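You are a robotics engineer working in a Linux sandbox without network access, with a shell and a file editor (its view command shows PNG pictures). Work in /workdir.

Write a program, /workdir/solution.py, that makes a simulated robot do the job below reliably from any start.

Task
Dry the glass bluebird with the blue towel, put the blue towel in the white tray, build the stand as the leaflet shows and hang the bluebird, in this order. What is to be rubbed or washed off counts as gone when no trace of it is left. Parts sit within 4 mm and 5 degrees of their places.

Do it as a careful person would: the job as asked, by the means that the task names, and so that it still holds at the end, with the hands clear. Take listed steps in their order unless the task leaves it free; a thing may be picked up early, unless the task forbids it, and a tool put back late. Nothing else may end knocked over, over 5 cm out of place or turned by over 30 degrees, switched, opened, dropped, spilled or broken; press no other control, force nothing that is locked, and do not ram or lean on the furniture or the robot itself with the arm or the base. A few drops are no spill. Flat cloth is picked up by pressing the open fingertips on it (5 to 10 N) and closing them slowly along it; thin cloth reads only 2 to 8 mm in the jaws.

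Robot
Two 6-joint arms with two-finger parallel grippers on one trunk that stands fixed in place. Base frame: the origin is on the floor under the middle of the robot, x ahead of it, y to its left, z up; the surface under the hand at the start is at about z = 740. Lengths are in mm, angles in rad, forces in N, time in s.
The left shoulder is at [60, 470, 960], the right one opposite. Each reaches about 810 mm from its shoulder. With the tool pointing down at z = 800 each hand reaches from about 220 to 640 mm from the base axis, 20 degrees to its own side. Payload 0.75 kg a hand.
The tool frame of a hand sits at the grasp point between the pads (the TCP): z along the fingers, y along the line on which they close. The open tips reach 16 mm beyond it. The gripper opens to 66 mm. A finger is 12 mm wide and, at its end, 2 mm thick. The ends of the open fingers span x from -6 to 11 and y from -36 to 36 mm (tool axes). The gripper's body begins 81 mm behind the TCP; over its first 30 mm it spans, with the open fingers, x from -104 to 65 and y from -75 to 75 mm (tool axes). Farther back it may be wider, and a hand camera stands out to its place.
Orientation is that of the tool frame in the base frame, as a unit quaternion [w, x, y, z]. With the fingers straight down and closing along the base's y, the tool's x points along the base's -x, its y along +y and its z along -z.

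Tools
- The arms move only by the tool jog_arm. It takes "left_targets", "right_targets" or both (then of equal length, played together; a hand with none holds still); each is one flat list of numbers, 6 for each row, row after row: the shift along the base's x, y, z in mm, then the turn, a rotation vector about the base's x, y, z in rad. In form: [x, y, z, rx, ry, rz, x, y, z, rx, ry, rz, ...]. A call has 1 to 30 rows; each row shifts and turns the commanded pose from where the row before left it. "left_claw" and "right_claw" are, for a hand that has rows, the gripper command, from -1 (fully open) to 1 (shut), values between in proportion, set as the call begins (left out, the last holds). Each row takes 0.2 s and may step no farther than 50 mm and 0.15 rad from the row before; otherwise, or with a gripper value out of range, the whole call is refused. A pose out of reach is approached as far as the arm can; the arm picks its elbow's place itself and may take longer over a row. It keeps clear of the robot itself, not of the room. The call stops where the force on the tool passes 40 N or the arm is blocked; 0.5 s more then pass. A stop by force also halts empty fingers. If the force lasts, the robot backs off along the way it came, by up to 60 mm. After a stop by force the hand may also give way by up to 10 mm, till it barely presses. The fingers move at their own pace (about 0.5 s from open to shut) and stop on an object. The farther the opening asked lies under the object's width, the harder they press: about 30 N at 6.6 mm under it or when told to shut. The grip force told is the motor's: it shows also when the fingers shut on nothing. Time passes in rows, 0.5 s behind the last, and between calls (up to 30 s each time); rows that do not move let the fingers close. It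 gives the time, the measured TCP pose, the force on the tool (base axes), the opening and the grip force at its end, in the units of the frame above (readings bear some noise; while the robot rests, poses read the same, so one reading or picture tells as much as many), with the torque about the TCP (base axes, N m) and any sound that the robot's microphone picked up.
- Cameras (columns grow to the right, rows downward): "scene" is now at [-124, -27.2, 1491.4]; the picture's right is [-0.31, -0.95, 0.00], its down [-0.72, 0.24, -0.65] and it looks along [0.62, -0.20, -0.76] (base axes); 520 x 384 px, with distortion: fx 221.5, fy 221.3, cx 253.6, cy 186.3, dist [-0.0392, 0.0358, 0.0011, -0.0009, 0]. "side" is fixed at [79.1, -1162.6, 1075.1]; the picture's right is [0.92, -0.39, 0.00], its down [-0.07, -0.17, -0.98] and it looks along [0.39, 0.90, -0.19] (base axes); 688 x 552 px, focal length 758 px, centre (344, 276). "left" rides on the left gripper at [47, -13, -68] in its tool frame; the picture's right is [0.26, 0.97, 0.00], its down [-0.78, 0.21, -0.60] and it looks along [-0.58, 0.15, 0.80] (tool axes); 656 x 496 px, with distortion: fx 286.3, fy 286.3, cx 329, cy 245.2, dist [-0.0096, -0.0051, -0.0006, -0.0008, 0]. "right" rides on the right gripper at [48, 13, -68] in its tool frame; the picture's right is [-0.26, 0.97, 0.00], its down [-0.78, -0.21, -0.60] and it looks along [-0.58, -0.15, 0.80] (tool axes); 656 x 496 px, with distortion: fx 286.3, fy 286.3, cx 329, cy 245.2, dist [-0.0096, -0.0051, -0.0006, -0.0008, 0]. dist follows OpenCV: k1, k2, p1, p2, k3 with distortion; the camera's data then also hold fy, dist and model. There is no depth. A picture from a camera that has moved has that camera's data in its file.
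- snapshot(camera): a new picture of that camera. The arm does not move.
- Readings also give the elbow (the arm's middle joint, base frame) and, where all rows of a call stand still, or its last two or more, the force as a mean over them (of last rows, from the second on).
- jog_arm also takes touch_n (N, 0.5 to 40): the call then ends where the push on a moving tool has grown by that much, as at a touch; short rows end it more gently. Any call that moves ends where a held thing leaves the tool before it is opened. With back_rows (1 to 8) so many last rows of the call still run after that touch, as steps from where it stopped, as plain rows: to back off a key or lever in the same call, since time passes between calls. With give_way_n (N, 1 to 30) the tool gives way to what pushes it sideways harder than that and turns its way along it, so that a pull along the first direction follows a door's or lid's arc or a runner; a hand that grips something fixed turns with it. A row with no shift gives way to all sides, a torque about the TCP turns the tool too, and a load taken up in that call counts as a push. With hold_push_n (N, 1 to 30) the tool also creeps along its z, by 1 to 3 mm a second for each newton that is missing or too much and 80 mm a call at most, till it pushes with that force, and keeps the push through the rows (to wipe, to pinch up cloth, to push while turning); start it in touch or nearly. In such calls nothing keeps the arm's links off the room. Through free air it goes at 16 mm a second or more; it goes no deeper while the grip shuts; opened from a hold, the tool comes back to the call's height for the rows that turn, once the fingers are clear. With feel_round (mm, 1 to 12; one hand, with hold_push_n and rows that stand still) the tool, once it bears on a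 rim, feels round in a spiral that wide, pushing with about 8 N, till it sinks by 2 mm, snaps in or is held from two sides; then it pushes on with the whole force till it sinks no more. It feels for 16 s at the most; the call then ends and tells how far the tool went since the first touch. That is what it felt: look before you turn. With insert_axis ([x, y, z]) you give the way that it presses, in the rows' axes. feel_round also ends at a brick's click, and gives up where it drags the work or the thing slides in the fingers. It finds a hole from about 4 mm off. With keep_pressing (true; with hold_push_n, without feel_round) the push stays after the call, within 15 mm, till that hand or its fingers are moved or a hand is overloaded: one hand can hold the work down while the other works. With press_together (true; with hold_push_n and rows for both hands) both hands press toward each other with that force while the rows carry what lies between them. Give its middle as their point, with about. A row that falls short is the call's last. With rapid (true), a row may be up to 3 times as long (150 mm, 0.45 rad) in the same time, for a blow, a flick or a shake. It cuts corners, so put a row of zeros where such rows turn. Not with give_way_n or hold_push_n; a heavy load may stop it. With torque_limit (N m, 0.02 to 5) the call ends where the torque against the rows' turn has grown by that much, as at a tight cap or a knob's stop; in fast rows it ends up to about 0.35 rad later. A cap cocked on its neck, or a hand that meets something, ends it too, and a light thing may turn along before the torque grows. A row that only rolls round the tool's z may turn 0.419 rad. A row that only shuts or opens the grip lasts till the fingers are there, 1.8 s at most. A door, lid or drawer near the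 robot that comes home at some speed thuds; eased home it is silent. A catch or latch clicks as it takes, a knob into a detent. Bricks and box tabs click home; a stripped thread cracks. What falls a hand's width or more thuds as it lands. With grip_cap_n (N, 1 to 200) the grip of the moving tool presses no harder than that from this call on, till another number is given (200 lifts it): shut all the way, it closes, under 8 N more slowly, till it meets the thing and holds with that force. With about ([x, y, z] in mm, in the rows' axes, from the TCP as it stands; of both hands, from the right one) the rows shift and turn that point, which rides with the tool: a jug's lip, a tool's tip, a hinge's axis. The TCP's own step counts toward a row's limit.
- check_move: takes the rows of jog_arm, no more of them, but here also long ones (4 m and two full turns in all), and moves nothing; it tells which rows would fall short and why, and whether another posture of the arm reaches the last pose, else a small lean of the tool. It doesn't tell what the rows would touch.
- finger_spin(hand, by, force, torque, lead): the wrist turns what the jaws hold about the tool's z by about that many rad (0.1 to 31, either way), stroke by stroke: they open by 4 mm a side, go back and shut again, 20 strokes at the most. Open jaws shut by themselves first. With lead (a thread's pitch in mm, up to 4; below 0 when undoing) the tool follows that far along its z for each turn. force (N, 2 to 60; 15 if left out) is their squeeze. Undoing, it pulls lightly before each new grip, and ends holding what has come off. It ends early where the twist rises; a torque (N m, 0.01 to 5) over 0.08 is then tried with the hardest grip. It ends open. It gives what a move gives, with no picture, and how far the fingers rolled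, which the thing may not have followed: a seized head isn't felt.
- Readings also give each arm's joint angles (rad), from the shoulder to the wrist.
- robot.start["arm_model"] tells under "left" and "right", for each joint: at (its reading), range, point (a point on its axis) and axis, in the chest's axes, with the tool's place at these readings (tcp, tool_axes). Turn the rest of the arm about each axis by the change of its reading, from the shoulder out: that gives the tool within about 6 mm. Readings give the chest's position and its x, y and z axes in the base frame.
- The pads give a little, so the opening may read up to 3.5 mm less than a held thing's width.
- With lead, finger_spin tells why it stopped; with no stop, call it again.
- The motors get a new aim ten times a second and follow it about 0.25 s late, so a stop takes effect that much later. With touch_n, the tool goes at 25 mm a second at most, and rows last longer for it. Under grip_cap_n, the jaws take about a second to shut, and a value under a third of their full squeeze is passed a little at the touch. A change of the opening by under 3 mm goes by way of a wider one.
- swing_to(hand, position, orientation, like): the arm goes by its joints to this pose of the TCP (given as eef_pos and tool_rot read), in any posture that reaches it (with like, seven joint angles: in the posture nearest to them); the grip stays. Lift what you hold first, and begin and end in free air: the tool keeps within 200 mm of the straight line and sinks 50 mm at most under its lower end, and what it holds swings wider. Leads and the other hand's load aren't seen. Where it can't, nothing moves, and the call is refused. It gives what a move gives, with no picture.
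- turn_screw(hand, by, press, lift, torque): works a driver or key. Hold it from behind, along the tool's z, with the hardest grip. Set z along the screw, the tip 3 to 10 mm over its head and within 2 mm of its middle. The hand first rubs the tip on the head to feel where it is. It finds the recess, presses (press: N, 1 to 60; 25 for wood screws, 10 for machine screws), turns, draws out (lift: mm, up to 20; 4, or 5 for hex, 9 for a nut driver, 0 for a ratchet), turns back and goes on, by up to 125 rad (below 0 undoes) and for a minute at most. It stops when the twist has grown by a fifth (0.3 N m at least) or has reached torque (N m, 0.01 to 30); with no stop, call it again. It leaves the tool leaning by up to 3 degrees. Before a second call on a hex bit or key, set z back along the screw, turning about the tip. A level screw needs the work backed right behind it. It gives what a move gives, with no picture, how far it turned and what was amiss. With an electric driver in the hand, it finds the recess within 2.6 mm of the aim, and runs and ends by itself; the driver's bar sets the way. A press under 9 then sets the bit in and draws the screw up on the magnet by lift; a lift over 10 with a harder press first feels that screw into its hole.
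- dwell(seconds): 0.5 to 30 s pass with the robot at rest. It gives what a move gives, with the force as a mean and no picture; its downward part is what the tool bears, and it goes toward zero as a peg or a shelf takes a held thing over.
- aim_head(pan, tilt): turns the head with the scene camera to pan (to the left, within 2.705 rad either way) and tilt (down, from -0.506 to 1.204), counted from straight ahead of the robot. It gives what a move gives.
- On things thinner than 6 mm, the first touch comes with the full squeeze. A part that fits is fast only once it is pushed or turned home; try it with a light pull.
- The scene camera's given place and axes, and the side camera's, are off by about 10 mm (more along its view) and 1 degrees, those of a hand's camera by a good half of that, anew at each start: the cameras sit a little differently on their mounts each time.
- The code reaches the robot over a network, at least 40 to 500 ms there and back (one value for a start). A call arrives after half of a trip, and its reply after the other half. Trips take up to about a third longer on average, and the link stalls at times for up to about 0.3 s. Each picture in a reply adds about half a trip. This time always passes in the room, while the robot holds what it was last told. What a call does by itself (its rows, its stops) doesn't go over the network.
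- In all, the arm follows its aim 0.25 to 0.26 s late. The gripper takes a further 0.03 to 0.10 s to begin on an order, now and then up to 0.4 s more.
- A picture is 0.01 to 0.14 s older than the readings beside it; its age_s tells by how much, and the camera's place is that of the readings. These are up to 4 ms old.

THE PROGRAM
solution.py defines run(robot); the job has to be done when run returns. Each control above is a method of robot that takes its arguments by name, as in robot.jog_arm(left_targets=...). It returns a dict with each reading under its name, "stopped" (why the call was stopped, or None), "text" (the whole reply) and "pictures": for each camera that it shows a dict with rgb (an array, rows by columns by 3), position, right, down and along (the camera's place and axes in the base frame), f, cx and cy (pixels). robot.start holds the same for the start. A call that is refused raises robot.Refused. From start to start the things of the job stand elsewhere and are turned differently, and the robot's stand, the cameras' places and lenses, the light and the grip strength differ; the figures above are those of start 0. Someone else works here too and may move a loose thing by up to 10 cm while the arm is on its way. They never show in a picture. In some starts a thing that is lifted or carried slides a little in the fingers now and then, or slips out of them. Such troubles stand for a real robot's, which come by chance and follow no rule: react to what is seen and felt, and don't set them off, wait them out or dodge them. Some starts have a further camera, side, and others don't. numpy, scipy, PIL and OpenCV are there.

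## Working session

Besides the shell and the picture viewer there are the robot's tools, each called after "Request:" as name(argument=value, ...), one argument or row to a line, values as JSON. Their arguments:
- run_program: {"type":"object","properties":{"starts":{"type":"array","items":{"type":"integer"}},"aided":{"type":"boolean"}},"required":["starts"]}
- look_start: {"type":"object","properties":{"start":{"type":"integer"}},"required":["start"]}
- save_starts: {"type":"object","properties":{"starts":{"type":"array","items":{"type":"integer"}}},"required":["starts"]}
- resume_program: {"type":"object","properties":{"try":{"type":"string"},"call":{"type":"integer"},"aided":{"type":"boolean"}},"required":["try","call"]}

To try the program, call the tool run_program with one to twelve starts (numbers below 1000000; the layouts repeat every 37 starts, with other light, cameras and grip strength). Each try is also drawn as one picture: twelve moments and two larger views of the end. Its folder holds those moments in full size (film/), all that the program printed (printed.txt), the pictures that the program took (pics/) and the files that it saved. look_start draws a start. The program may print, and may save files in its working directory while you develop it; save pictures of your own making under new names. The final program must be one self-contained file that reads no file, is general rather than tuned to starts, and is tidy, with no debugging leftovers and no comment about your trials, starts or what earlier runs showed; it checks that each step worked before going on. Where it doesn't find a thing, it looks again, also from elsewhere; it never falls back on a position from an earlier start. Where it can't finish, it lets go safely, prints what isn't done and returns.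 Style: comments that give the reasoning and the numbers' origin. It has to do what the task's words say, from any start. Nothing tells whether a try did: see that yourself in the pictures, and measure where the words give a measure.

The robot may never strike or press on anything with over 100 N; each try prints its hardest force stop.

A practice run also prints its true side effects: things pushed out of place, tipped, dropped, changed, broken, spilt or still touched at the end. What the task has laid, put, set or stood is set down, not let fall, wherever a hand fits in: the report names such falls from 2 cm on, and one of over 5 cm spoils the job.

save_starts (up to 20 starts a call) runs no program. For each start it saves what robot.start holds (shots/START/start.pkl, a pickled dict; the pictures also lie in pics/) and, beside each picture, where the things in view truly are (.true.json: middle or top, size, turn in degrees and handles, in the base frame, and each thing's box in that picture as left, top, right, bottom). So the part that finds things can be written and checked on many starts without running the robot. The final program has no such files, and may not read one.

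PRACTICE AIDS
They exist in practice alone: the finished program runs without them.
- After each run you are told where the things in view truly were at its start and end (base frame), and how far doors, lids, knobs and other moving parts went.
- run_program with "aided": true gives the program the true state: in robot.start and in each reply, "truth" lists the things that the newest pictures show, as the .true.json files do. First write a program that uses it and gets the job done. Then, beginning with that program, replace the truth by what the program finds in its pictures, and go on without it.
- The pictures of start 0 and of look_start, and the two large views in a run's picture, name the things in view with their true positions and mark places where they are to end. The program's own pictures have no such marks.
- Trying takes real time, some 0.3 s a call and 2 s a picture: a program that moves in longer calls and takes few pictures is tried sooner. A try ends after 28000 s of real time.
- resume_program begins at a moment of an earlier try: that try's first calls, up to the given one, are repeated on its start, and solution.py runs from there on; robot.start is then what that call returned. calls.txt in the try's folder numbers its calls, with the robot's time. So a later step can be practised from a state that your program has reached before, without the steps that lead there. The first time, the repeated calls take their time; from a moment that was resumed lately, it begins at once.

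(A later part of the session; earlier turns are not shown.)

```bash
             *[("fit the " + name, job.attempt, job.mount, name) for name in PARTS], ("hang the bluebird", job.attempt, job.mount, "bird")]
    for k, (_, step, *arguments) in enumerate(steps):
        try:
            step(*arguments)
        except Trouble:
            print("Not done: " + "; ".join(title for title, *_ in steps[k:]) + ".")
            break
    job.withdraw()
E
cat > dev/aid.py <<'E'
import pickle, copy, time, traceback
np.set_printoptions(precision=1,suppress=True,linewidth=170)
LOG=[]; CALLS=[]; TAG=['']; TRACE=[]; RIG=[]
def note(*a): TRACE.append('%5.0f %3d '%(RIG[0].last['clock'] if RIG else 0,len(LOG))+'  '*(len(TAG)-1)+' '.join(str(x) for x in a))
_look=Arm.look
def look(self):
    v=_look(self)
    LOG.append(dict(name=TAG[-1],side=self.side,jpg=cv2.imencode('.png',np.clip(v.rgb*110,0,255).astype(np.uint8))[1],view={k:x for k,x in v.__dict__.items() if k not in('rgb','hidden','maps')},opening=self.opening,
       value=copy.deepcopy(self.belief.value),parent=dict(self.belief.parent),joints=dict(self.belief.joints),slot=dict(self.belief.slot),P=self.belief.P.astype(np.float32),clock=self.rig.last['clock'],fits=[],
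       held=[a.held for a in self.rig.arms],lost=set(self.rig.lost)))
    v.entry=LOG[-1]
    return v
Arm.look=look
_fit=Belief.fit
def fit(self,views,names,*a,**k):
    f=_fit(self,views,names,*a,**k); val=self.changed(f.step); f.names=names; f.logs=[]
    f.moved=gap_between(self.value[names[0]],val[names[0]])
    for v in views:
        if hasattr(v,'entry') and f.count:
            f.logs.append(dict(names=list(names),share=f.share,count=f.count,surprise=f.surprise,camera=self.frame(v.name,val),poses=[self.frame(n,val) for n in names],ok=False)); v.entry['fits'].append(f.logs[-1])
    return f
Belief.fit=fit
_trusted=Rig.trusted
def trusted(self,f,*a):
    ok=_trusted(self,f,*a)
    for l in f.logs: l['ok']=ok
    if f.count: note('fit' if ok else 'NOFIT',f.names[0],'%.2f/%d/%.0f'%(f.share,f.count,f.surprise),'d%.1f/%.1f'%(norm(f.moved[:3]),57*norm(f.moved[3:])))
    return ok
Rig.trusted=trusted
_call=Rig.call
def call(self,name,**a):
    o=_call(self,name,**a)
    if not RIG: RIG.append(self)
    if o.get('stopped') or 'hear' in o['text'] or 'sound' in o['text']: note('REPLY',o['text'][:300].replace('\n',' '))
    CALLS.append(dict(name=name,tag=TAG[-1],args=a,reply={k:v for k,v in o.items() if k!='pictures'},cmd={x.side:x.command.copy() for x in self.arms},tool={x.side:x.tool for x in self.arms},look=len(LOG)))
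    return o
Rig.call=call
def show(x):
    if isinstance(x,Arm): return x.side[0].upper()
    if isinstance(x,(str,int,bool,np.integer)): return str(x)
    if isinstance(x,float): return '%.2f'%x
    if isinstance(x,np.ndarray) and x.shape==(4,4): return '(%.0f,%.0f,%.0f;%.0f)'%(*x[:3,3],np.degrees(yaw_of(x)))
    if isinstance(x,tuple) and len(x)<4: return '<'+','.join(show(y) for y in x)+'>'
    return '.'
def traced(cls,name,result=False):
    f=getattr(cls,name)
    def g(self,*a,**k):
        if not result: note(name,*[show(x) for x in a])
        TAG.append(name); t0=time.time()
        try: r=f(self,*a,**k)
        except Trouble as e:
            if not hasattr(e,'noted'): note('TROUBLE',e); e.noted=1
            raise
        finally: TAG.pop()
        if result: note(name,*[show(x) for x in a],'->',show(r),'%.0fs'%(time.time()-t0))
        return r
    setattr(cls,name,g)
for n in 'survey locate spot_hook take pinch check_hold let_go set_down put_by recover wipe stow_towel place_base drag set_aside line_up insert mount confirm withdraw'.split(): traced(Job,n)
for n in 'wet_panes plan_base best_goal stations spot_towel'.split(): traced(Job,n,True)
_choose=Job.choose
def choose(self,name,*a):
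    r=_choose(self,name,*a)
    if 'place_base' not in TAG[-1:] and 'plan_base' not in TAG and np.isfinite(r[0]):
        G=kind_of(name).grasps; note('choose',name,show(r),'at',G.poses[int(r[2])][:3,3],'way',G.poses[int(r[2])][:3,2],'close',G.poses[int(r[2])][:3,1],'slant %.2f'%G.slants[int(r[2])])
    return r
Job.choose=choose
_glints=glints
def glints(*a):
    g=_glints(*a); note('glints',' '.join('-' if np.isnan(x) else str(int(100*x)) for x in g)); return g
_line=Arm.line
def line(self,*p,**k):
    _line(self,*p,**k)
    if self.rig.touching or TAG[-1] in ('insert','mount'): note('line miss',gap_between(p[-1],self.tool)[:3],'F',np.round(self.value('wrist_force')),'gap',self.opening)
Arm.line=line
_run=run
def run(robot):
    try: _run(robot)
    except Exception: traceback.print_exc(); note(traceback.format_exc())
    finally:
        pickle.dump(LOG,open('log.pkl','wb')); pickle.dump(CALLS,open('calls.pkl','wb')); open('trace.txt','w').write('\n'.join(TRACE)+'\n')
        print('clock',RIG[0].last['clock'],'looks',len(LOG))
E
cat > dev/mk.sh <<'E'
#!/bin/sh
# mk.sh -> development build with logging; mk.sh final -> the plain program
cd /workdir; if [ "$1" = final ]; then cat src/*.py > solution.py; else cat src/*.py dev/aid.py $1 > solution.py; fi; python3 -m py_compile solution.py
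E
cat > dev/sim.py <<'E'
# offline planning tests on the true layouts (no robot)
exec(open('/workdir/dev/dv.py').read())
import json,time
class FakeRobot:
    Refused=KeyError
    def __init__(s): s.start=pickle.load(open('/workdir/shots/0/start.pkl','rb'))
def truth(s):
    T={}
    for f in glob.glob(f'/workdir/shots/{s}/pics/*.true.json')+glob.glob(f'/workdir/shots/{s+37}/pics/*.true.json'):
        for t in json.load(open(f))['things']: T[(t['name'],round(t.get('centre',t.get('top'))[1]/30) if 'upright' in t['name'] else 0)]=t
    return list(T.values())
def true_poses(truth):
    out={}
    for t in truth:
        n=t['name']; c=np.array(t.get('centre',t.get('top',[0,0,0])),float); yaw=np.radians(t.get('yaw',0)); tilt=t.get('tilt',0)
        R=about(2,yaw)@about(0,np.radians(tilt))
        if n=='slate stand base': out['base']=flat(*c[:2],yaw)
        if n=='glass bluebird': out['bird']=flat(*c[:2],yaw,785); out['block']=flat(*c[:2],yaw)
        if n=='dish': out['tray']=flat(*c[:2],yaw)
        if n=='blue towel': out['towel']=flat(*c[:2],0)
        if n=='oak cross bar': out['bar']=pose(c,R)
        if n=='brass hook':
            if 80<tilt<120: R=about(2,yaw)@about(1,np.pi/2)
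            out['hook']=pose(c-R@vec(0,-18,-1),R)
        if n=='bluebird stand leaflet': out['leaflet']=flat(*(c-R@vec(0,96,0))[:2],yaw)
    b=out['bird'][:3,3]; out['holder']=flat(b[0]+104,b[1]-400,-np.pi/2)
    out.setdefault('leaflet',flat(max(b[0]+175,out['base'][0,3]+85),b[1]-220,-np.pi/2))
    out.setdefault('hook',flat(638,-357,0)@HOOK_RESTS[3])
    return out
def make(s):
    job=Job(FakeRobot()); b=job.belief
    for arm in job.arms: b.value[arm.side]=0*ARM_ERROR; b.joints[arm.side]=inverse(arm.side,HOME[arm.side])
    for n,T in true_poses(truth(s)).items(): b.put(n,T,lying(1,.01)); job.note(n)
    for rod,x in zip(RODS,HOLDER_HOLES[::-1]): b.put(rod,pose((x,0,4)),lying(1,.01),'holder')
    return job
def sh(T): return '(%.0f,%.0f;%.0f)'%(*T[:2,3],np.degrees(yaw_of(T)))
E
cat > dev/tp.py <<'E'
exec(open('/workdir/dev/sim.py').read())
for s in map(int,sys.argv[1:]):
    job=make(s); b=job.belief; t0=time.time(); b.put('towel',job.tray_goals()[0][0],lying(1,.01))
    picks={name:{arm:job.pick_costs(arm,name) for arm in job.arms} for name in ("bird","hook","bar",*RODS)}; t1=time.time()
    print(s,sh(b['base']),' '.join('%.1f'%min(p[0].min() for p in picks[n].values()) for n in picks),end=' ')
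    here=job.build_cost(b['base'],picks); print('here %.1f'%here,end=' ')
    for ign in ((),('hook','bar')):
        p=job.plan_base(picks,np.inf,ign)
        print('| none' if p is None else '| %.1f '%p[0]+' '.join(sh(planar(w[-1])) for w in p[2])+' b%.1f'%job.build_cost(planar(p[2][-1][-1]),picks),end=' ')
    print('%.0f %.0fs'%(t1-t0,time.time()-t1),flush=True)
E
sh dev/mk.sh && python3 dev/tp.py 0 3
```

```text
0 (585,-95;-76) 1.3 1.6 0.8 0.6 0.7 here inf | none | none 0 1s
3 (547,4;92) 1.1 0.9 1.3 0.6 0.7 here inf | none | 12.8 (374,-56;179) b8.4 0 2s
```

```bash
cd /workdir && ls && ls src dev && wc -l src/*.py && cat dev/mk.sh && cat src/a_geom.py src/c_vision.py
```

```text
__pycache__
dev
pics
runs
shots
solution.py
src
start0
dev:
aid.py
base.py
bird.png
cal.pkl
dv.py
e1.py
e2.py
e3.py
errmodel.py
fitbase.py
hk.py
last.sh
m.png
m1.png
m2.png
mk.sh
mont.py
mounts.pkl
ortho0.py
show.py
sim.py
src_old
t.py
t2.py
tab.py
tb.py
tc.py
th.py
tp.py
ts.py

src:
a_geom.py
c_vision.py
d_models.py
d_things.py
d_things_search.py
e_belief.py
f_arm.py
g_rig.py
h_hands.py
i_job.py
   288 src/a_geom.py
   257 src/c_vision.py
    91 src/d_models.py
   162 src/d_things.py
   169 src/d_things_search.py
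   236 src/e_belief.py
   252 src/f_arm.py
   301 src/g_rig.py
   233 src/h_hands.py
   408 src/i_job.py
  2397 total
#!/bin/sh
# mk.sh -> development build with logging; mk.sh final -> the plain program
cd /workdir; if [ "$1" = final ]; then cat src/*.py > solution.py; else cat src/*.py dev/aid.py $1 > solution.py; fi; python3 -m py_compile solution.py
import contextlib
import functools
import itertools

import cv2
import numpy as np
from scipy import ndimage
from scipy.spatial.transform import Rotation

# ----------------------------------------------------------------------------------------------
# Geometry. A pose is a 4 x 4 matrix in the base frame; lengths are in mm, angles in rad.
# ----------------------------------------------------------------------------------------------
TABLE = 740.0
EX, EY, EZ = np.eye(3)


class Trouble(Exception):
    """A step did not work as it should."""


def vec(*a):
    return np.array(a, float)


def unit(v):
    v = np.asarray(v, float)
    return v / np.maximum(np.linalg.norm(v, axis=-1, keepdims=True), 1e-12)


def norm(v):
    return float(np.linalg.norm(v))


def ramp(x, zero, one):
    return np.clip((x - zero) / (one - zero), 0, 1)


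def wrap(a, period=2 * np.pi):
    return (a + period / 2) % period - period / 2


def turn(w):
    return cv2.Rodrigues(np.asarray(w, float))[0]


def turn_of(R):
    return Rotation.from_matrix(R).as_rotvec()


def about(axis, a):
    """Turns about x (0), y (1) or z (2) for any array of angles."""
    a = np.asarray(a, float)
    i, j = (axis + 1) % 3, (axis + 2) % 3
    R = np.zeros(a.shape + (3, 3))
    R[..., axis, axis] = 1
    R[..., i, i] = R[..., j, j] = np.cos(a)
    R[..., j, i] = np.sin(a)
    R[..., i, j] = -np.sin(a)
    return R


def pose(p=(0, 0, 0), R=np.eye(3)):
    p, R = np.asarray(p, float), np.asarray(R, float)
    T = np.zeros(np.broadcast_shapes(p.shape[:-1], R.shape[:-2]) + (4, 4))
    T[..., :3, :3], T[..., :3, 3], T[..., 3, 3] = R, p, 1
    return T


def flat(x, y, yaw, z=TABLE):
    return pose((x, y, z), about(2, yaw))


def inv(T):
    return np.linalg.inv(T)


def at(T, p):
    """Points p of the frame T (or of each of an array of frames) in the frame that T is given in."""
    return np.asarray(p, float) @ np.swapaxes(T[..., :3, :3], -1, -2) + (T[:3, 3] if T.ndim == 2 else T[..., None, :3, 3])


def shifted(T, d):
    return pose(T[..., :3, 3] + d, T[..., :3, :3])


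def nudged(T, x):
    """T shifted by x[:3] and turned by x[3:6] about its own origin (outer axes)."""
    return pose(T[:3, 3] + x[:3], turn(x[3:6]) @ T[:3, :3])


def gap_between(A, B):
    """The nudge that takes A to B."""
    return np.r_[B[:3, 3] - A[:3, 3], turn_of(B[:3, :3] @ A[:3, :3].T)]


def yaw_of(T):
    return float(np.arctan2(T[1, 0], T[0, 0]))


def heading(a):
    return vec(np.cos(a), np.sin(a), 0)


def tool_axes(azimuth, tilt, roll=0.0):
    """Fingers down, then leant by tilt so that they point toward azimuth, then rolled about their
    own axis. With no roll the jaws close along a level line and the camera hangs underneath."""
    return about(2, azimuth) @ about(1, np.pi - np.asarray(tilt)) @ about(2, roll)


# ----------------------------------------------------------------------------------------------
# Arm kinematics. The link lengths and joint ranges are those of robot.start["arm_model"].
# Joints: waist, shoulder, elbow, forearm roll, wrist pitch, wrist roll; the left arm's waist and
# rolls count the other way round, which is undone when they are read.
# ----------------------------------------------------------------------------------------------
SHOULDER = {"left": vec(60, 470, 960), "right": vec(60, -470, 960)}
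UPPER_ARM, UPPER_KINK, FOREARM, HAND = 305.9, 0.1974, 300.0, 199.8
# The ranges less a margin. The wrist pitch stays positive and the elbow a little bent: that keeps
# every path in joint space clear of the two singular postures.
Q_LOW = vec(-2.0, -1.2, 0.55, -2.9, 0.15, -2.95)
Q_HIGH = vec(2.0, 1.19, 2.95, 2.9, 2.10, 2.95)


def forward(side, q):
    """Tool pose, elbow and wrist centre for any array of joint vectors."""
    q = np.asarray(q, float)
    R = about(2, q[..., 0])
    elbow = SHOULDER[side] + UPPER_ARM * (R @ about(1, q[..., 1] + UPPER_KINK))[..., 2]
    R = R @ about(1, q[..., 1] + q[..., 2])
    wrist = elbow + FOREARM * R[..., 2]
    R = R @ about(2, q[..., 3]) @ about(1, q[..., 4]) @ about(2, q[..., 5])
    return pose(wrist + HAND * R[..., 2], R), elbow, wrist


def inverse(side, T):
    """Joint vectors (elbow up) for any array of tool poses; NaN where the arm is too short."""
    R = T[..., :3, :3]
    w = T[..., :3, 3] - HAND * R[..., 2] - SHOULDER[side]
    c = ((w * w).sum(-1) - UPPER_ARM ** 2 - FOREARM ** 2) / (2 * UPPER_ARM * FOREARM)
    bend = np.arccos(np.where(np.abs(c) <= 1, c, np.nan))
    waist = np.arctan2(w[..., 1], w[..., 0])
    lean = (np.arctan2(np.hypot(w[..., 0], w[..., 1]), w[..., 2])
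            - np.arctan2(FOREARM * np.sin(bend), UPPER_ARM + FOREARM * c))
    M = np.swapaxes(about(2, waist) @ about(1, lean + bend), -1, -2) @ R
    return np.stack([waist, lean - UPPER_KINK, bend + UPPER_KINK, np.arctan2(M[..., 1, 2], M[..., 0, 2]),
                     np.arccos(np.clip(M[..., 2, 2], -1, 1)), np.arctan2(M[..., 2, 1], -M[..., 2, 0])], -1)


def joint_room(q):
    """The least distance of any joint from its limit; negative where a pose is out of reach."""
    return np.nan_to_num(np.minimum(q - Q_LOW, Q_HIGH - q).min(-1), nan=-1.0)


# ----------------------------------------------------------------------------------------------
# Clearance. The robot and what it carries are sets of balls (x, y, z, radius), the room is boxes.
# ----------------------------------------------------------------------------------------------
def balls_along(a, b, r, step=None):
    a, b = np.asarray(a, float), np.asarray(b, float)
    n = int(np.ceil(norm(b - a) / (step or 1.2 * r))) + 1
    return np.c_[np.linspace(a, b, n), np.full(n, r)]


# A finger tapers from its 2 x 10 mm end at z = 16 to about 40 mm at the slide; y counts from the pad.
FINGER_BALLS = np.vstack([balls_along((x0, y, z), (x1, y, z), r, 1.7 * r) for x0, x1, y, z, r in (
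    (0, 7.5, 1.3, 14.2, 1.9), (-0.5, 7.3, 2.6, 10, 2.7), (-1.5, 7.4, 4.1, 4.5, 3.6), (-3, 7.4, 6, -2.5, 4.8),
    (-4, 7.6, 8.4, -11, 6.3), (-6, 8.3, 11.2, -21, 8.2), (-6, 8, 17, -35, 13), (-3, 5, 18, -52, 17), (0, 0, 18, -68, 21))])


def finger_balls(opening):
    one = FINGER_BALLS + (0, opening / 2, 0, 0)
    return np.vstack([one, one * (1, -1, 1, 1)])


def palm_balls(side):
    """The slide (150 mm wide), the bracket on the -x side, the motor and the hand's camera."""
    y = -13 if side == "left" else 13
    return np.vstack([balls_along((0, -58, -101), (0, 58, -101), 28, 24), balls_along((-35, 0, -114), (-80, 0, -110), 33, 24),
                      balls_along((0, 0, -130), (0, 0, -200), 40), balls_along((49, y, -73), (40, y, -95), 21)])


class Box:
    def __init__(self, low, high, T=np.eye(4)):
        low, high = np.asarray(low, float), np.asarray(high, float)
        self.frame, self.half = T @ pose((low + high) / 2), (high - low) / 2

    def moved(self, T):
        return Box(-self.half, self.half, T @ self.frame)

    def distance(self, p):
        d = np.abs((p - self.frame[:3, 3]) @ self.frame[:3, :3]) - self.half
        return np.linalg.norm(np.maximum(d, 0), axis=-1) + np.minimum(d.max(-1), 0)

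    def entry(self, points, ways, grow=0.0):
        """After how many times its way each point enters the box; infinite if it never does."""
        a, d = (points - self.frame[:3, 3]) @ self.frame[:3, :3], ways @ self.frame[:3, :3] + 1e-9
        t0, t1 = (-self.half - grow - a) / d, (self.half + grow - a) / d
        first = np.minimum(t0, t1).max(-1).clip(0)
        return np.where(first < np.maximum(t0, t1).min(-1), first, np.inf)

    def balls(self):
        r = max(self.half.min(), self.half.max() / 10)
        inner = np.maximum(self.half - r, 0)
        grid = np.stack(np.meshgrid(*[np.linspace(-h, h, int(np.ceil(h / r)) + 1) for h in inner]), -1).reshape(-1, 3)
        return np.c_[at(self.frame, grid), np.full(len(grid), 1.15 * r)]


def balls_block(balls, points, eye):
    """Whether any of the balls lies between eye and points (arrays that broadcast)."""
    d = eye - points
    length = np.linalg.norm(d, axis=-1, keepdims=True)
    d = d / length
    along = d @ balls[:, :3].T - (d * points).sum(-1, keepdims=True)
    square = (balls[:, :3] ** 2).sum(1) + (points ** 2).sum(-1, keepdims=True) - 2 * points @ balls[:, :3].T
    return ((square - along ** 2 < balls[:, 3] ** 2) & (along > -0.5 * balls[:, 3]) & (along < length)).any(-1)


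def clearance(balls, boxes):
    """The least gap between each set of balls (..., n, 4) and the boxes."""
    least = np.full(balls.shape[:-2], 1e3)
    points = balls[..., :3].reshape(-1, 3)
    low, high = np.nanmin(points, 0), np.nanmax(points, 0)
    for box in boxes:
        centre, reach = box.frame[:3, 3], np.abs(box.frame[:3, :3]) @ box.half + 90
        if np.all(centre - reach < high) and np.all(centre + reach > low):
            least = np.minimum(least, (box.distance(balls[..., :3]) - balls[..., 3]).min(-1))
    return least


def moved_balls(T, balls):
    centres = at(T, balls[:, :3])
    return np.concatenate([centres, np.broadcast_to(balls[:, 3:], centres.shape[:-1] + (1,))], -1)


def link_balls(side, elbow, wrist):
    s = np.linspace(0, 1, 8)[:, None]
    upper = SHOULDER[side] + s[3:] * (elbow[..., None, :] - SHOULDER[side])
    fore = elbow[..., None, :] + s * (wrist - elbow)[..., None, :]
    centres = np.concatenate([upper, fore], -2)
    return np.concatenate([centres, np.full(centres.shape[:-1] + (1,), 46.0)], -1)


def find_path(start, goal, free, rng):
    """A path in joint space, as a list of corners: straight if that is free, else by two random
    trees that grow toward each other, then shortened. free(q) tells it for an array of postures."""
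    weight = vec(3, 3, 2, 0.6, 0.8, 0.5)        # about the lever of each joint, in 200 mm

    def steps(a, b):
        return np.linspace(a, b, int(norm((b - a) * weight) / 0.05) + 2)[1:]

    def clear(a, b):
        return bool(free(steps(a, b)).all())

    def grow(tree, target):
        near = int(np.argmin(np.linalg.norm((np.array([n for n, _ in tree]) - target) * weight, axis=1)))
        line = steps(tree[near][0], target)
        ok = free(line)
        n = len(line) if ok.all() else int(np.argmin(ok)) - 1
        if n > 0:
            tree.append((line[n - 1], near))
        return n > 0, ok.all()

    def branch(tree):
        out, k = [], len(tree) - 1
        while k is not None:
            out.append(tree[k][0])
            k = tree[k][1]
        return out

    if clear(start, goal):
        return [start, goal]
    trees = [[(start, None)], [(goal, None)]]
    for k in range(400):
        a, b = trees[k % 2], trees[1 - k % 2]
        sample = start + rng.random() * (goal - start) + rng.normal(size=6) * (0.15 + k / 400) / np.sqrt(weight)
        sample[1] -= 0.3 * rng.random()          # the free room is above the table
        if grow(a, np.clip(sample, Q_LOW, Q_HIGH))[0] and grow(b, a[-1][0])[1]:
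            path = branch(trees[0])[::-1] + branch(trees[1])[1:]
            break
    else:
        return None
    for _ in range(40):
        if len(path) < 3:
            break
        i, j = np.sort(rng.choice(len(path) - 1, 2, replace=False))
        a, b = (path[k] + rng.random() * (path[k + 1] - path[k]) for k in (i, j))
        if clear(a, b):
            path = path[:i + 1] + [a, b] + path[j + 1:]
    return path


# ----------------------------------------------------------------------------------------------
# Pictures
# ----------------------------------------------------------------------------------------------
class View:
    """One picture, with the camera's lens and its place as told."""

    def __init__(self, picture):
        self.rgb = np.asarray(picture["rgb"], np.float32)
        self.height, self.width = self.rgb.shape[:2]
        self.focal = vec(picture["f"], picture.get("fy", picture["f"]))
        self.middle = vec(picture["cx"], picture["cy"])
        self.lens = np.asarray(picture.get("dist", np.zeros(5)), float)
        axes = np.column_stack([picture["right"], picture["down"], picture["along"]])
        self.told = pose(picture["position"], Rotation.from_matrix(axes).as_matrix())
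        self.camera = self.told
        self.hidden = np.zeros(self.rgb.shape[:2], bool)    # by the camera's own fingers
        self.arms = np.zeros((0, 4))                        # balls of the robot that may stand in the way

    def bent(self, n):
        k1, k2, p1, p2, k3 = self.lens
        x, y = n[..., 0], n[..., 1]
        r = np.minimum(x * x + y * y, 3.0)                  # past the picture's corners the model folds back
        g = 1 + r * (k1 + r * (k2 + r * k3))
        return np.stack([x * g + 2 * p1 * x * y + p2 * (r + 2 * x * x), y * g + p1 * (r + 2 * y * y) + 2 * p2 * x * y], -1)

    def pixel(self, points, camera=None):
        camera = self.camera if camera is None else camera
        d = (np.asarray(points, float) - camera[:3, 3]) @ camera[:3, :3]
        return self.middle + self.focal * self.bent(np.clip(d[..., :2] / np.maximum(d[..., 2:], 1e-3), -20, 20))

    def ray(self, pixels):
        want = (np.asarray(pixels, float) - self.middle) / self.focal
        n = want.copy()
        for _ in range(5):
            n += want - self.bent(n)
        return unit(np.concatenate([n, np.ones(n.shape[:-1] + (1,))], -1) @ self.camera[:3, :3].T)

    def on_level(self, pixels, z):
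        d, eye = self.ray(pixels), self.camera[:3, 3]
        return eye + d * ((z - eye[2]) / np.minimum(d[..., 2:], -1e-3))

    def sees(self, pixels, border=3):
        u, v = pixels[..., 0], pixels[..., 1]
        inside = (u > border) & (u < self.width - 1 - border) & (v > border) & (v < self.height - 1 - border)
        return inside & ~self.hidden[np.clip(v, 0, self.height - 1).astype(int), np.clip(u, 0, self.width - 1).astype(int)]

    def table_colour(self):
        """The commonest colour in front of the robot: from the median, by ever narrower means."""
        spots = np.mgrid[260:760:8, -650:250:8, TABLE:TABLE + 1].reshape(3, -1).T
        pixels = self.pixel(spots)
        colours = np.log(self.sample(pixels[self.sees(pixels)]) + 1.0)
        best = np.median(colours, 0)
        for width in (0.3, 0.2, 0.15, 0.1, 0.1):
            d = colours - best
            shade = d.mean(1, keepdims=True)
            best = best + np.average(d, 0, 1e-9 + np.exp(-((d - 0.8 * shade) ** 2).sum(1) / width ** 2 * 8))
        return np.exp(best)

    def balance(self, grey):
        """Divides by the table's colour, so that the table reads 1, 1, 1. Cutting all channels where
        the first one overflows keeps a blinding white neutral."""
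        self.rgb = np.minimum(self.rgb / grey, np.min(255 / grey)).astype(np.float32)

    def colours(self):
        """For each pixel how far (0 to 1) it belongs to each class. Oak and brass are both warm;
        green lies about halfway from blue to red in oak and three quarters of the way in brass."""
        r, g, b = np.moveaxis(cv2.GaussianBlur(self.rgb, (0, 0), 0.6), -1, 0)
        light, warm = (r + g + b) / 3, ramp((r - b) / (r + 0.1), 0.22, 0.42)
        blue = ramp((b - r) / (b + 0.1), 0.25, 0.42) * ramp((b - g) / (b + 0.1), 0.08, 0.18)
        return {"warm": warm, "brass": warm * ramp((g - b) / np.maximum(r - b, 0.01), 0.58, 0.67) * ramp(r, 0.25, 0.4),
                "blue": blue * ramp(b, 0.6, 0.8), "navy": blue * ramp(g, 0.7, 0.5),
                "dark": ramp(light, 0.66, 0.46) * (1 - warm), "white": ramp(light, 1.03, np.clip(0.97 * light.max(), 1.1, 1.3)) * (1 - warm) * (1 - blue)}

    def sample(self, pixels, image=None):
        image = self.rgb if image is None else image
        flat_ = pixels.reshape(-1, pixels.shape[-2], 2).astype(np.float32)
        out = cv2.remap(image, flat_[..., 0], flat_[..., 1], cv2.INTER_LINEAR, borderMode=cv2.BORDER_REPLICATE)
        return out.reshape(pixels.shape[:-1] + image.shape[2:])


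# ----------------------------------------------------------------------------------------------
# Models and their fit to pictures. A model is a list of shapes in the thing's own frame. Each
# shape gives the points of its outline as seen from an eye, and says which lines of sight it
# blocks. An outline point carries its way out of the shape and a contrast: the weights of red,
# green and blue that are higher inside than outside.
# ----------------------------------------------------------------------------------------------
WARM = vec(0.6, 0.4, -1.0)          # brass or oak against anything grey, however bright
DARK = vec(-0.33, -0.33, -0.33)     # slate against the table
BRIGHT = -DARK
GLOW = vec(0.9, 0.7, -0.6)          # a lit brass or oak face against slate or shade
HOLE = vec(-1.0, -0.8, 0.0)         # a hole in brass or oak
YELLOW = vec(-0.8, 2.2, -1.4)       # brass against oak as well as against grey
BLUE = vec(-1.2, 0.0, 0.9)          # dark blue glass against its lead
TEAL = vec(-1.2, 0.6, 0.6)


def outline(points, tangents, outward, contrast):
    points = np.asarray(points, float)
    return np.hstack([points] + [np.broadcast_to(a, points.shape) for a in (tangents, outward, contrast)])


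def spaced(a, b, step):
    n = max(int(norm(b - a) / step), 2)
    return a + (b - a) * ((np.arange(n) + 0.5) / n)[:, None]


class Prism:
    """A rectangle (x0, x1, y0, y1, z) swept to another. skip names the faces (axis, end) whose
    edges do not count, such as the one on the table, which contact shadow blurs. With rounding the
    shape is that much larger all round."""

    def __init__(self, lower, upper, contrast, step=4.0, skip=(), rounding=0.0):
        self.rounding = rounding
        c = np.array([[[(r[i], r[2 + j], r[4]) for r in (lower, upper)] for j in (0, 1)] for i in (0, 1)], float)
        self.normals, self.offsets, self.edges = np.zeros((3, 2, 3)), np.zeros((3, 2)), []
        for axis, end in np.ndindex(3, 2):
            face = c.take(end, axis)
            n = unit(np.cross(face[1, 1] - face[0, 0], face[0, 1] - face[1, 0]))
            n *= np.sign(n @ (face.mean((0, 1)) - c.mean((0, 1, 2))))
            self.normals[axis, end], self.offsets[axis, end] = n, n @ face[0, 0]
        for k, a, b in np.ndindex(3, 2, 2) if contrast is not None else ():
            one, two = ((k + 1) % 3, a), ((k + 2) % 3, b)
            if one not in skip and two not in skip:
                p, q = np.transpose(c, (one[0], two[0], k, 3))[a, b]
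                way = unit(self.normals[one] + self.normals[two])
                self.edges.append((one, two, outline(spaced(p, q, step), unit(q - p), way, contrast)))
        self.corners = c.reshape(-1, 3)

    def outline(self, eye):
        facing = self.normals @ eye > self.offsets
        parts = [rows.copy() for one, two, rows in self.edges if facing[one] != facing[two]]
        for rows in parts if self.rounding else ():
            way = unit(np.cross(rows[0, 3:6], eye - rows[0, :3]))
            rows[:, :3] += self.rounding * way * np.sign(way @ rows[0, 6:9])
        return parts

    def blocks(self, points, eye):
        normals = self.normals.reshape(6, 3)
        depth, rate = self.offsets.ravel() + 0.55 * self.rounding - 0.3 - points @ normals.T, (eye - points) @ normals.T
        t = depth / np.where(np.abs(rate) < 1e-9, 1e-9, rate)
        return np.where(rate < 0, t, 0).max(1).clip(0) < np.where(rate >= 0, t, 1).min(1).clip(None, 1)


def cuboid(low, high, contrast, step=4.0, skip=(), rounding=0.0):
    (x0, y0, z0), (x1, y1, z1) = np.add(low, rounding), np.subtract(high, rounding)
    return Prism((x0, x1, y0, y1, z0), (x0, x1, y0, y1, z1), contrast, step, skip, rounding)


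class Cylinder:
    """From a to b; with tip it tapers to that radius. With rim, the edge of its end at b counts."""

    def __init__(self, a, b, radius, contrast, step=4.0, tip=None, rim=False):
        self.a, self.b = np.asarray(a, float), np.asarray(b, float)
        self.radii, self.rim = (radius, radius if tip is None else tip), rim
        self.radius, self.contrast, self.step, self.axis = min(self.radii), contrast, step, unit(self.b - self.a)

    def outline(self, eye):
        along, length = (eye - self.a) @ self.axis, norm(self.b - self.a)
        across = eye - self.a - along * self.axis
        c = (self.radii[0] + (self.radii[1] - self.radii[0]) * along / length) / max(norm(across), 1e-6)
        if abs(c) >= 1 or self.contrast is None:
            return []
        u = unit(across)
        v, parts = np.cross(self.axis, u), []
        for w in (c * u + s * np.sqrt(1 - c * c) * v for s in (-1, 1)):
            p, q = self.a + self.radii[0] * w, self.b + self.radii[1] * w
            parts.append(outline(spaced(p, q, self.step), unit(q - p), w, self.contrast))
        if self.rim:
            turns = vec(-1.1, -0.8, -0.3, 0.3, 0.8, 1.1)[:, None]
            w = np.cos(turns) * (-u if along > length else u) + np.sin(turns) * v
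            parts.append(outline(self.b + self.radii[1] * w, np.cross(self.axis, w), unit(w + self.axis), self.contrast))
        return parts

    def blocks(self, points, eye):
        d, o = eye - points, points - self.a
        da, oa = d @ self.axis, o @ self.axis
        dr, orr = d - da[:, None] * self.axis, o - oa[:, None] * self.axis
        a, b = (dr * dr).sum(1) + 1e-9, (dr * orr).sum(1)
        root = b * b - a * ((orr * orr).sum(1) - (self.radius - 0.3) ** 2)
        s = np.sqrt(np.maximum(root, 0))
        da = np.where(np.abs(da) < 1e-9, 1e-9, da)
        caps = np.array([0.3 - oa, norm(self.b - self.a) - 0.3 - oa]) / da
        return (root > 0) & (np.maximum(np.maximum((-b - s) / a, caps.min(0)), 0)
                             < np.minimum(np.minimum((-b + s) / a, caps.max(0)), 1))


class Mark:
    """A closed line (counter-clockwise about its normal) on a flat face."""

    def __init__(self, corners, normal, contrast, step=2.0):
        corners, self.normal = np.asarray(corners, float), np.asarray(normal, float)
        parts = []
        for a, b in zip(corners, np.roll(corners, -1, 0)):
            points = spaced(a, b, step) if norm(b - a) > 1.5 * step else [(a + b) / 2]
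            parts.append(outline(points, unit(b - a), np.cross(unit(b - a), self.normal), contrast))
        self.rows = np.vstack(parts)

    def outline(self, eye):
        return [self.rows] if unit(eye - self.rows[0, :3]) @ self.normal > 0.15 else []

    def blocks(self, points, eye):
        return np.zeros(len(points), bool)


def circle(centre, radius, contrast, up=1, n=20):
    a = up * np.arange(n) * 2 * np.pi / n
    ring = np.c_[np.cos(a), np.sin(a), 0 * a] * radius / np.cos(np.pi / n)
    return Mark(np.asarray(centre, float) + ring, up * EZ, contrast, step=99)


def rectangle(centre, half_x, half_y, contrast, step=2.0, up=1):
    corners = np.array([(-1, -1, 0), (1, -1, 0), (1, 1, 0), (-1, 1, 0)][::up]) * (half_x, half_y, 0)
    return Mark(np.asarray(centre, float) + corners, up * EZ, contrast, step)


def visible_outline(view, camera, things, k):
    """The outline points of things[k] that the camera sees; things is a list of (model, pose)."""
    model, T = things[k]
    eye = camera[:3, 3]
    rows = [r for shape in model for r in shape.outline(at(inv(T), eye))]
    if not rows:
        return np.zeros((0, 12))
    rows = np.vstack(rows)
    world = at(T, rows[:, :3])
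    keep = view.sees(view.pixel(world, camera)) & ((world - eye) @ camera[:3, 2] > 20) & ~balls_block(view.arms, world, eye)
    for other, U in things:
        back = inv(U)
        for shape in other:
            keep &= ~shape.blocks(at(back, world), at(back, eye))
    return rows[keep]


def find_edges(view, camera, T, rows, reach):
    """For each outline point the best edge within reach units across it: its pixel, the outline's
    normal there (units to a pixel) and the edge's strength. A unit is 0.8 px and 0.25 mm together."""
    p = view.pixel(at(T, rows[:, :3]), camera)
    t = unit(view.pixel(at(T, rows[:, :3] + 0.1 * rows[:, 3:6]), camera) - p)
    n = np.c_[t[:, 1], -t[:, 0]]
    out = view.pixel(at(T, rows[:, :3] + 0.1 * rows[:, 6:9]), camera) - p
    size = 0.8 + 0.25 * view.focal[0] / np.linalg.norm(at(T, rows[:, :3]) - camera[:3, 3], axis=1)
    n *= np.where((n * out).sum(1) < 0, -size, size)[:, None]
    s = np.arange(-reach - 2, reach + 2.01, 0.5)
    line = p[:, None] + s[:, None] * n[:, None]
    colours = sum(view.sample(line + side * t[:, None]) for side in (-1.0, 0.0, 1.0)) / 3
    fall = -ndimage.gaussian_filter1d((colours * rows[:, None, 9:]).sum(-1), 1.6, axis=1, order=1) * 2
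    fall *= view.sees(line, 1)
    peak = np.zeros(fall.shape, bool)
    peak[:, 3:-3] = ((fall[:, 1:-1] >= fall[:, :-2]) & (fall[:, 1:-1] > fall[:, 2:]))[:, 2:-2]
    worth = np.where(peak, np.sqrt(np.maximum(fall, 0)) * np.exp(-0.5 * (s / (0.8 * reach)) ** 2), 0)
    i, j = np.arange(len(p)), np.clip(worth.argmax(1), 1, len(s) - 2)
    a, b, c = fall[i, j - 1], fall[i, j], fall[i, j + 1]
    offset = s[j] + 0.25 * np.clip((a - c) / np.minimum(a - 2 * b + c, -1e-9), -1, 1)
    return p + offset[:, None] * n, n / size[:, None] ** 2, np.where(worth.max(1) > 0, b, 0)
```

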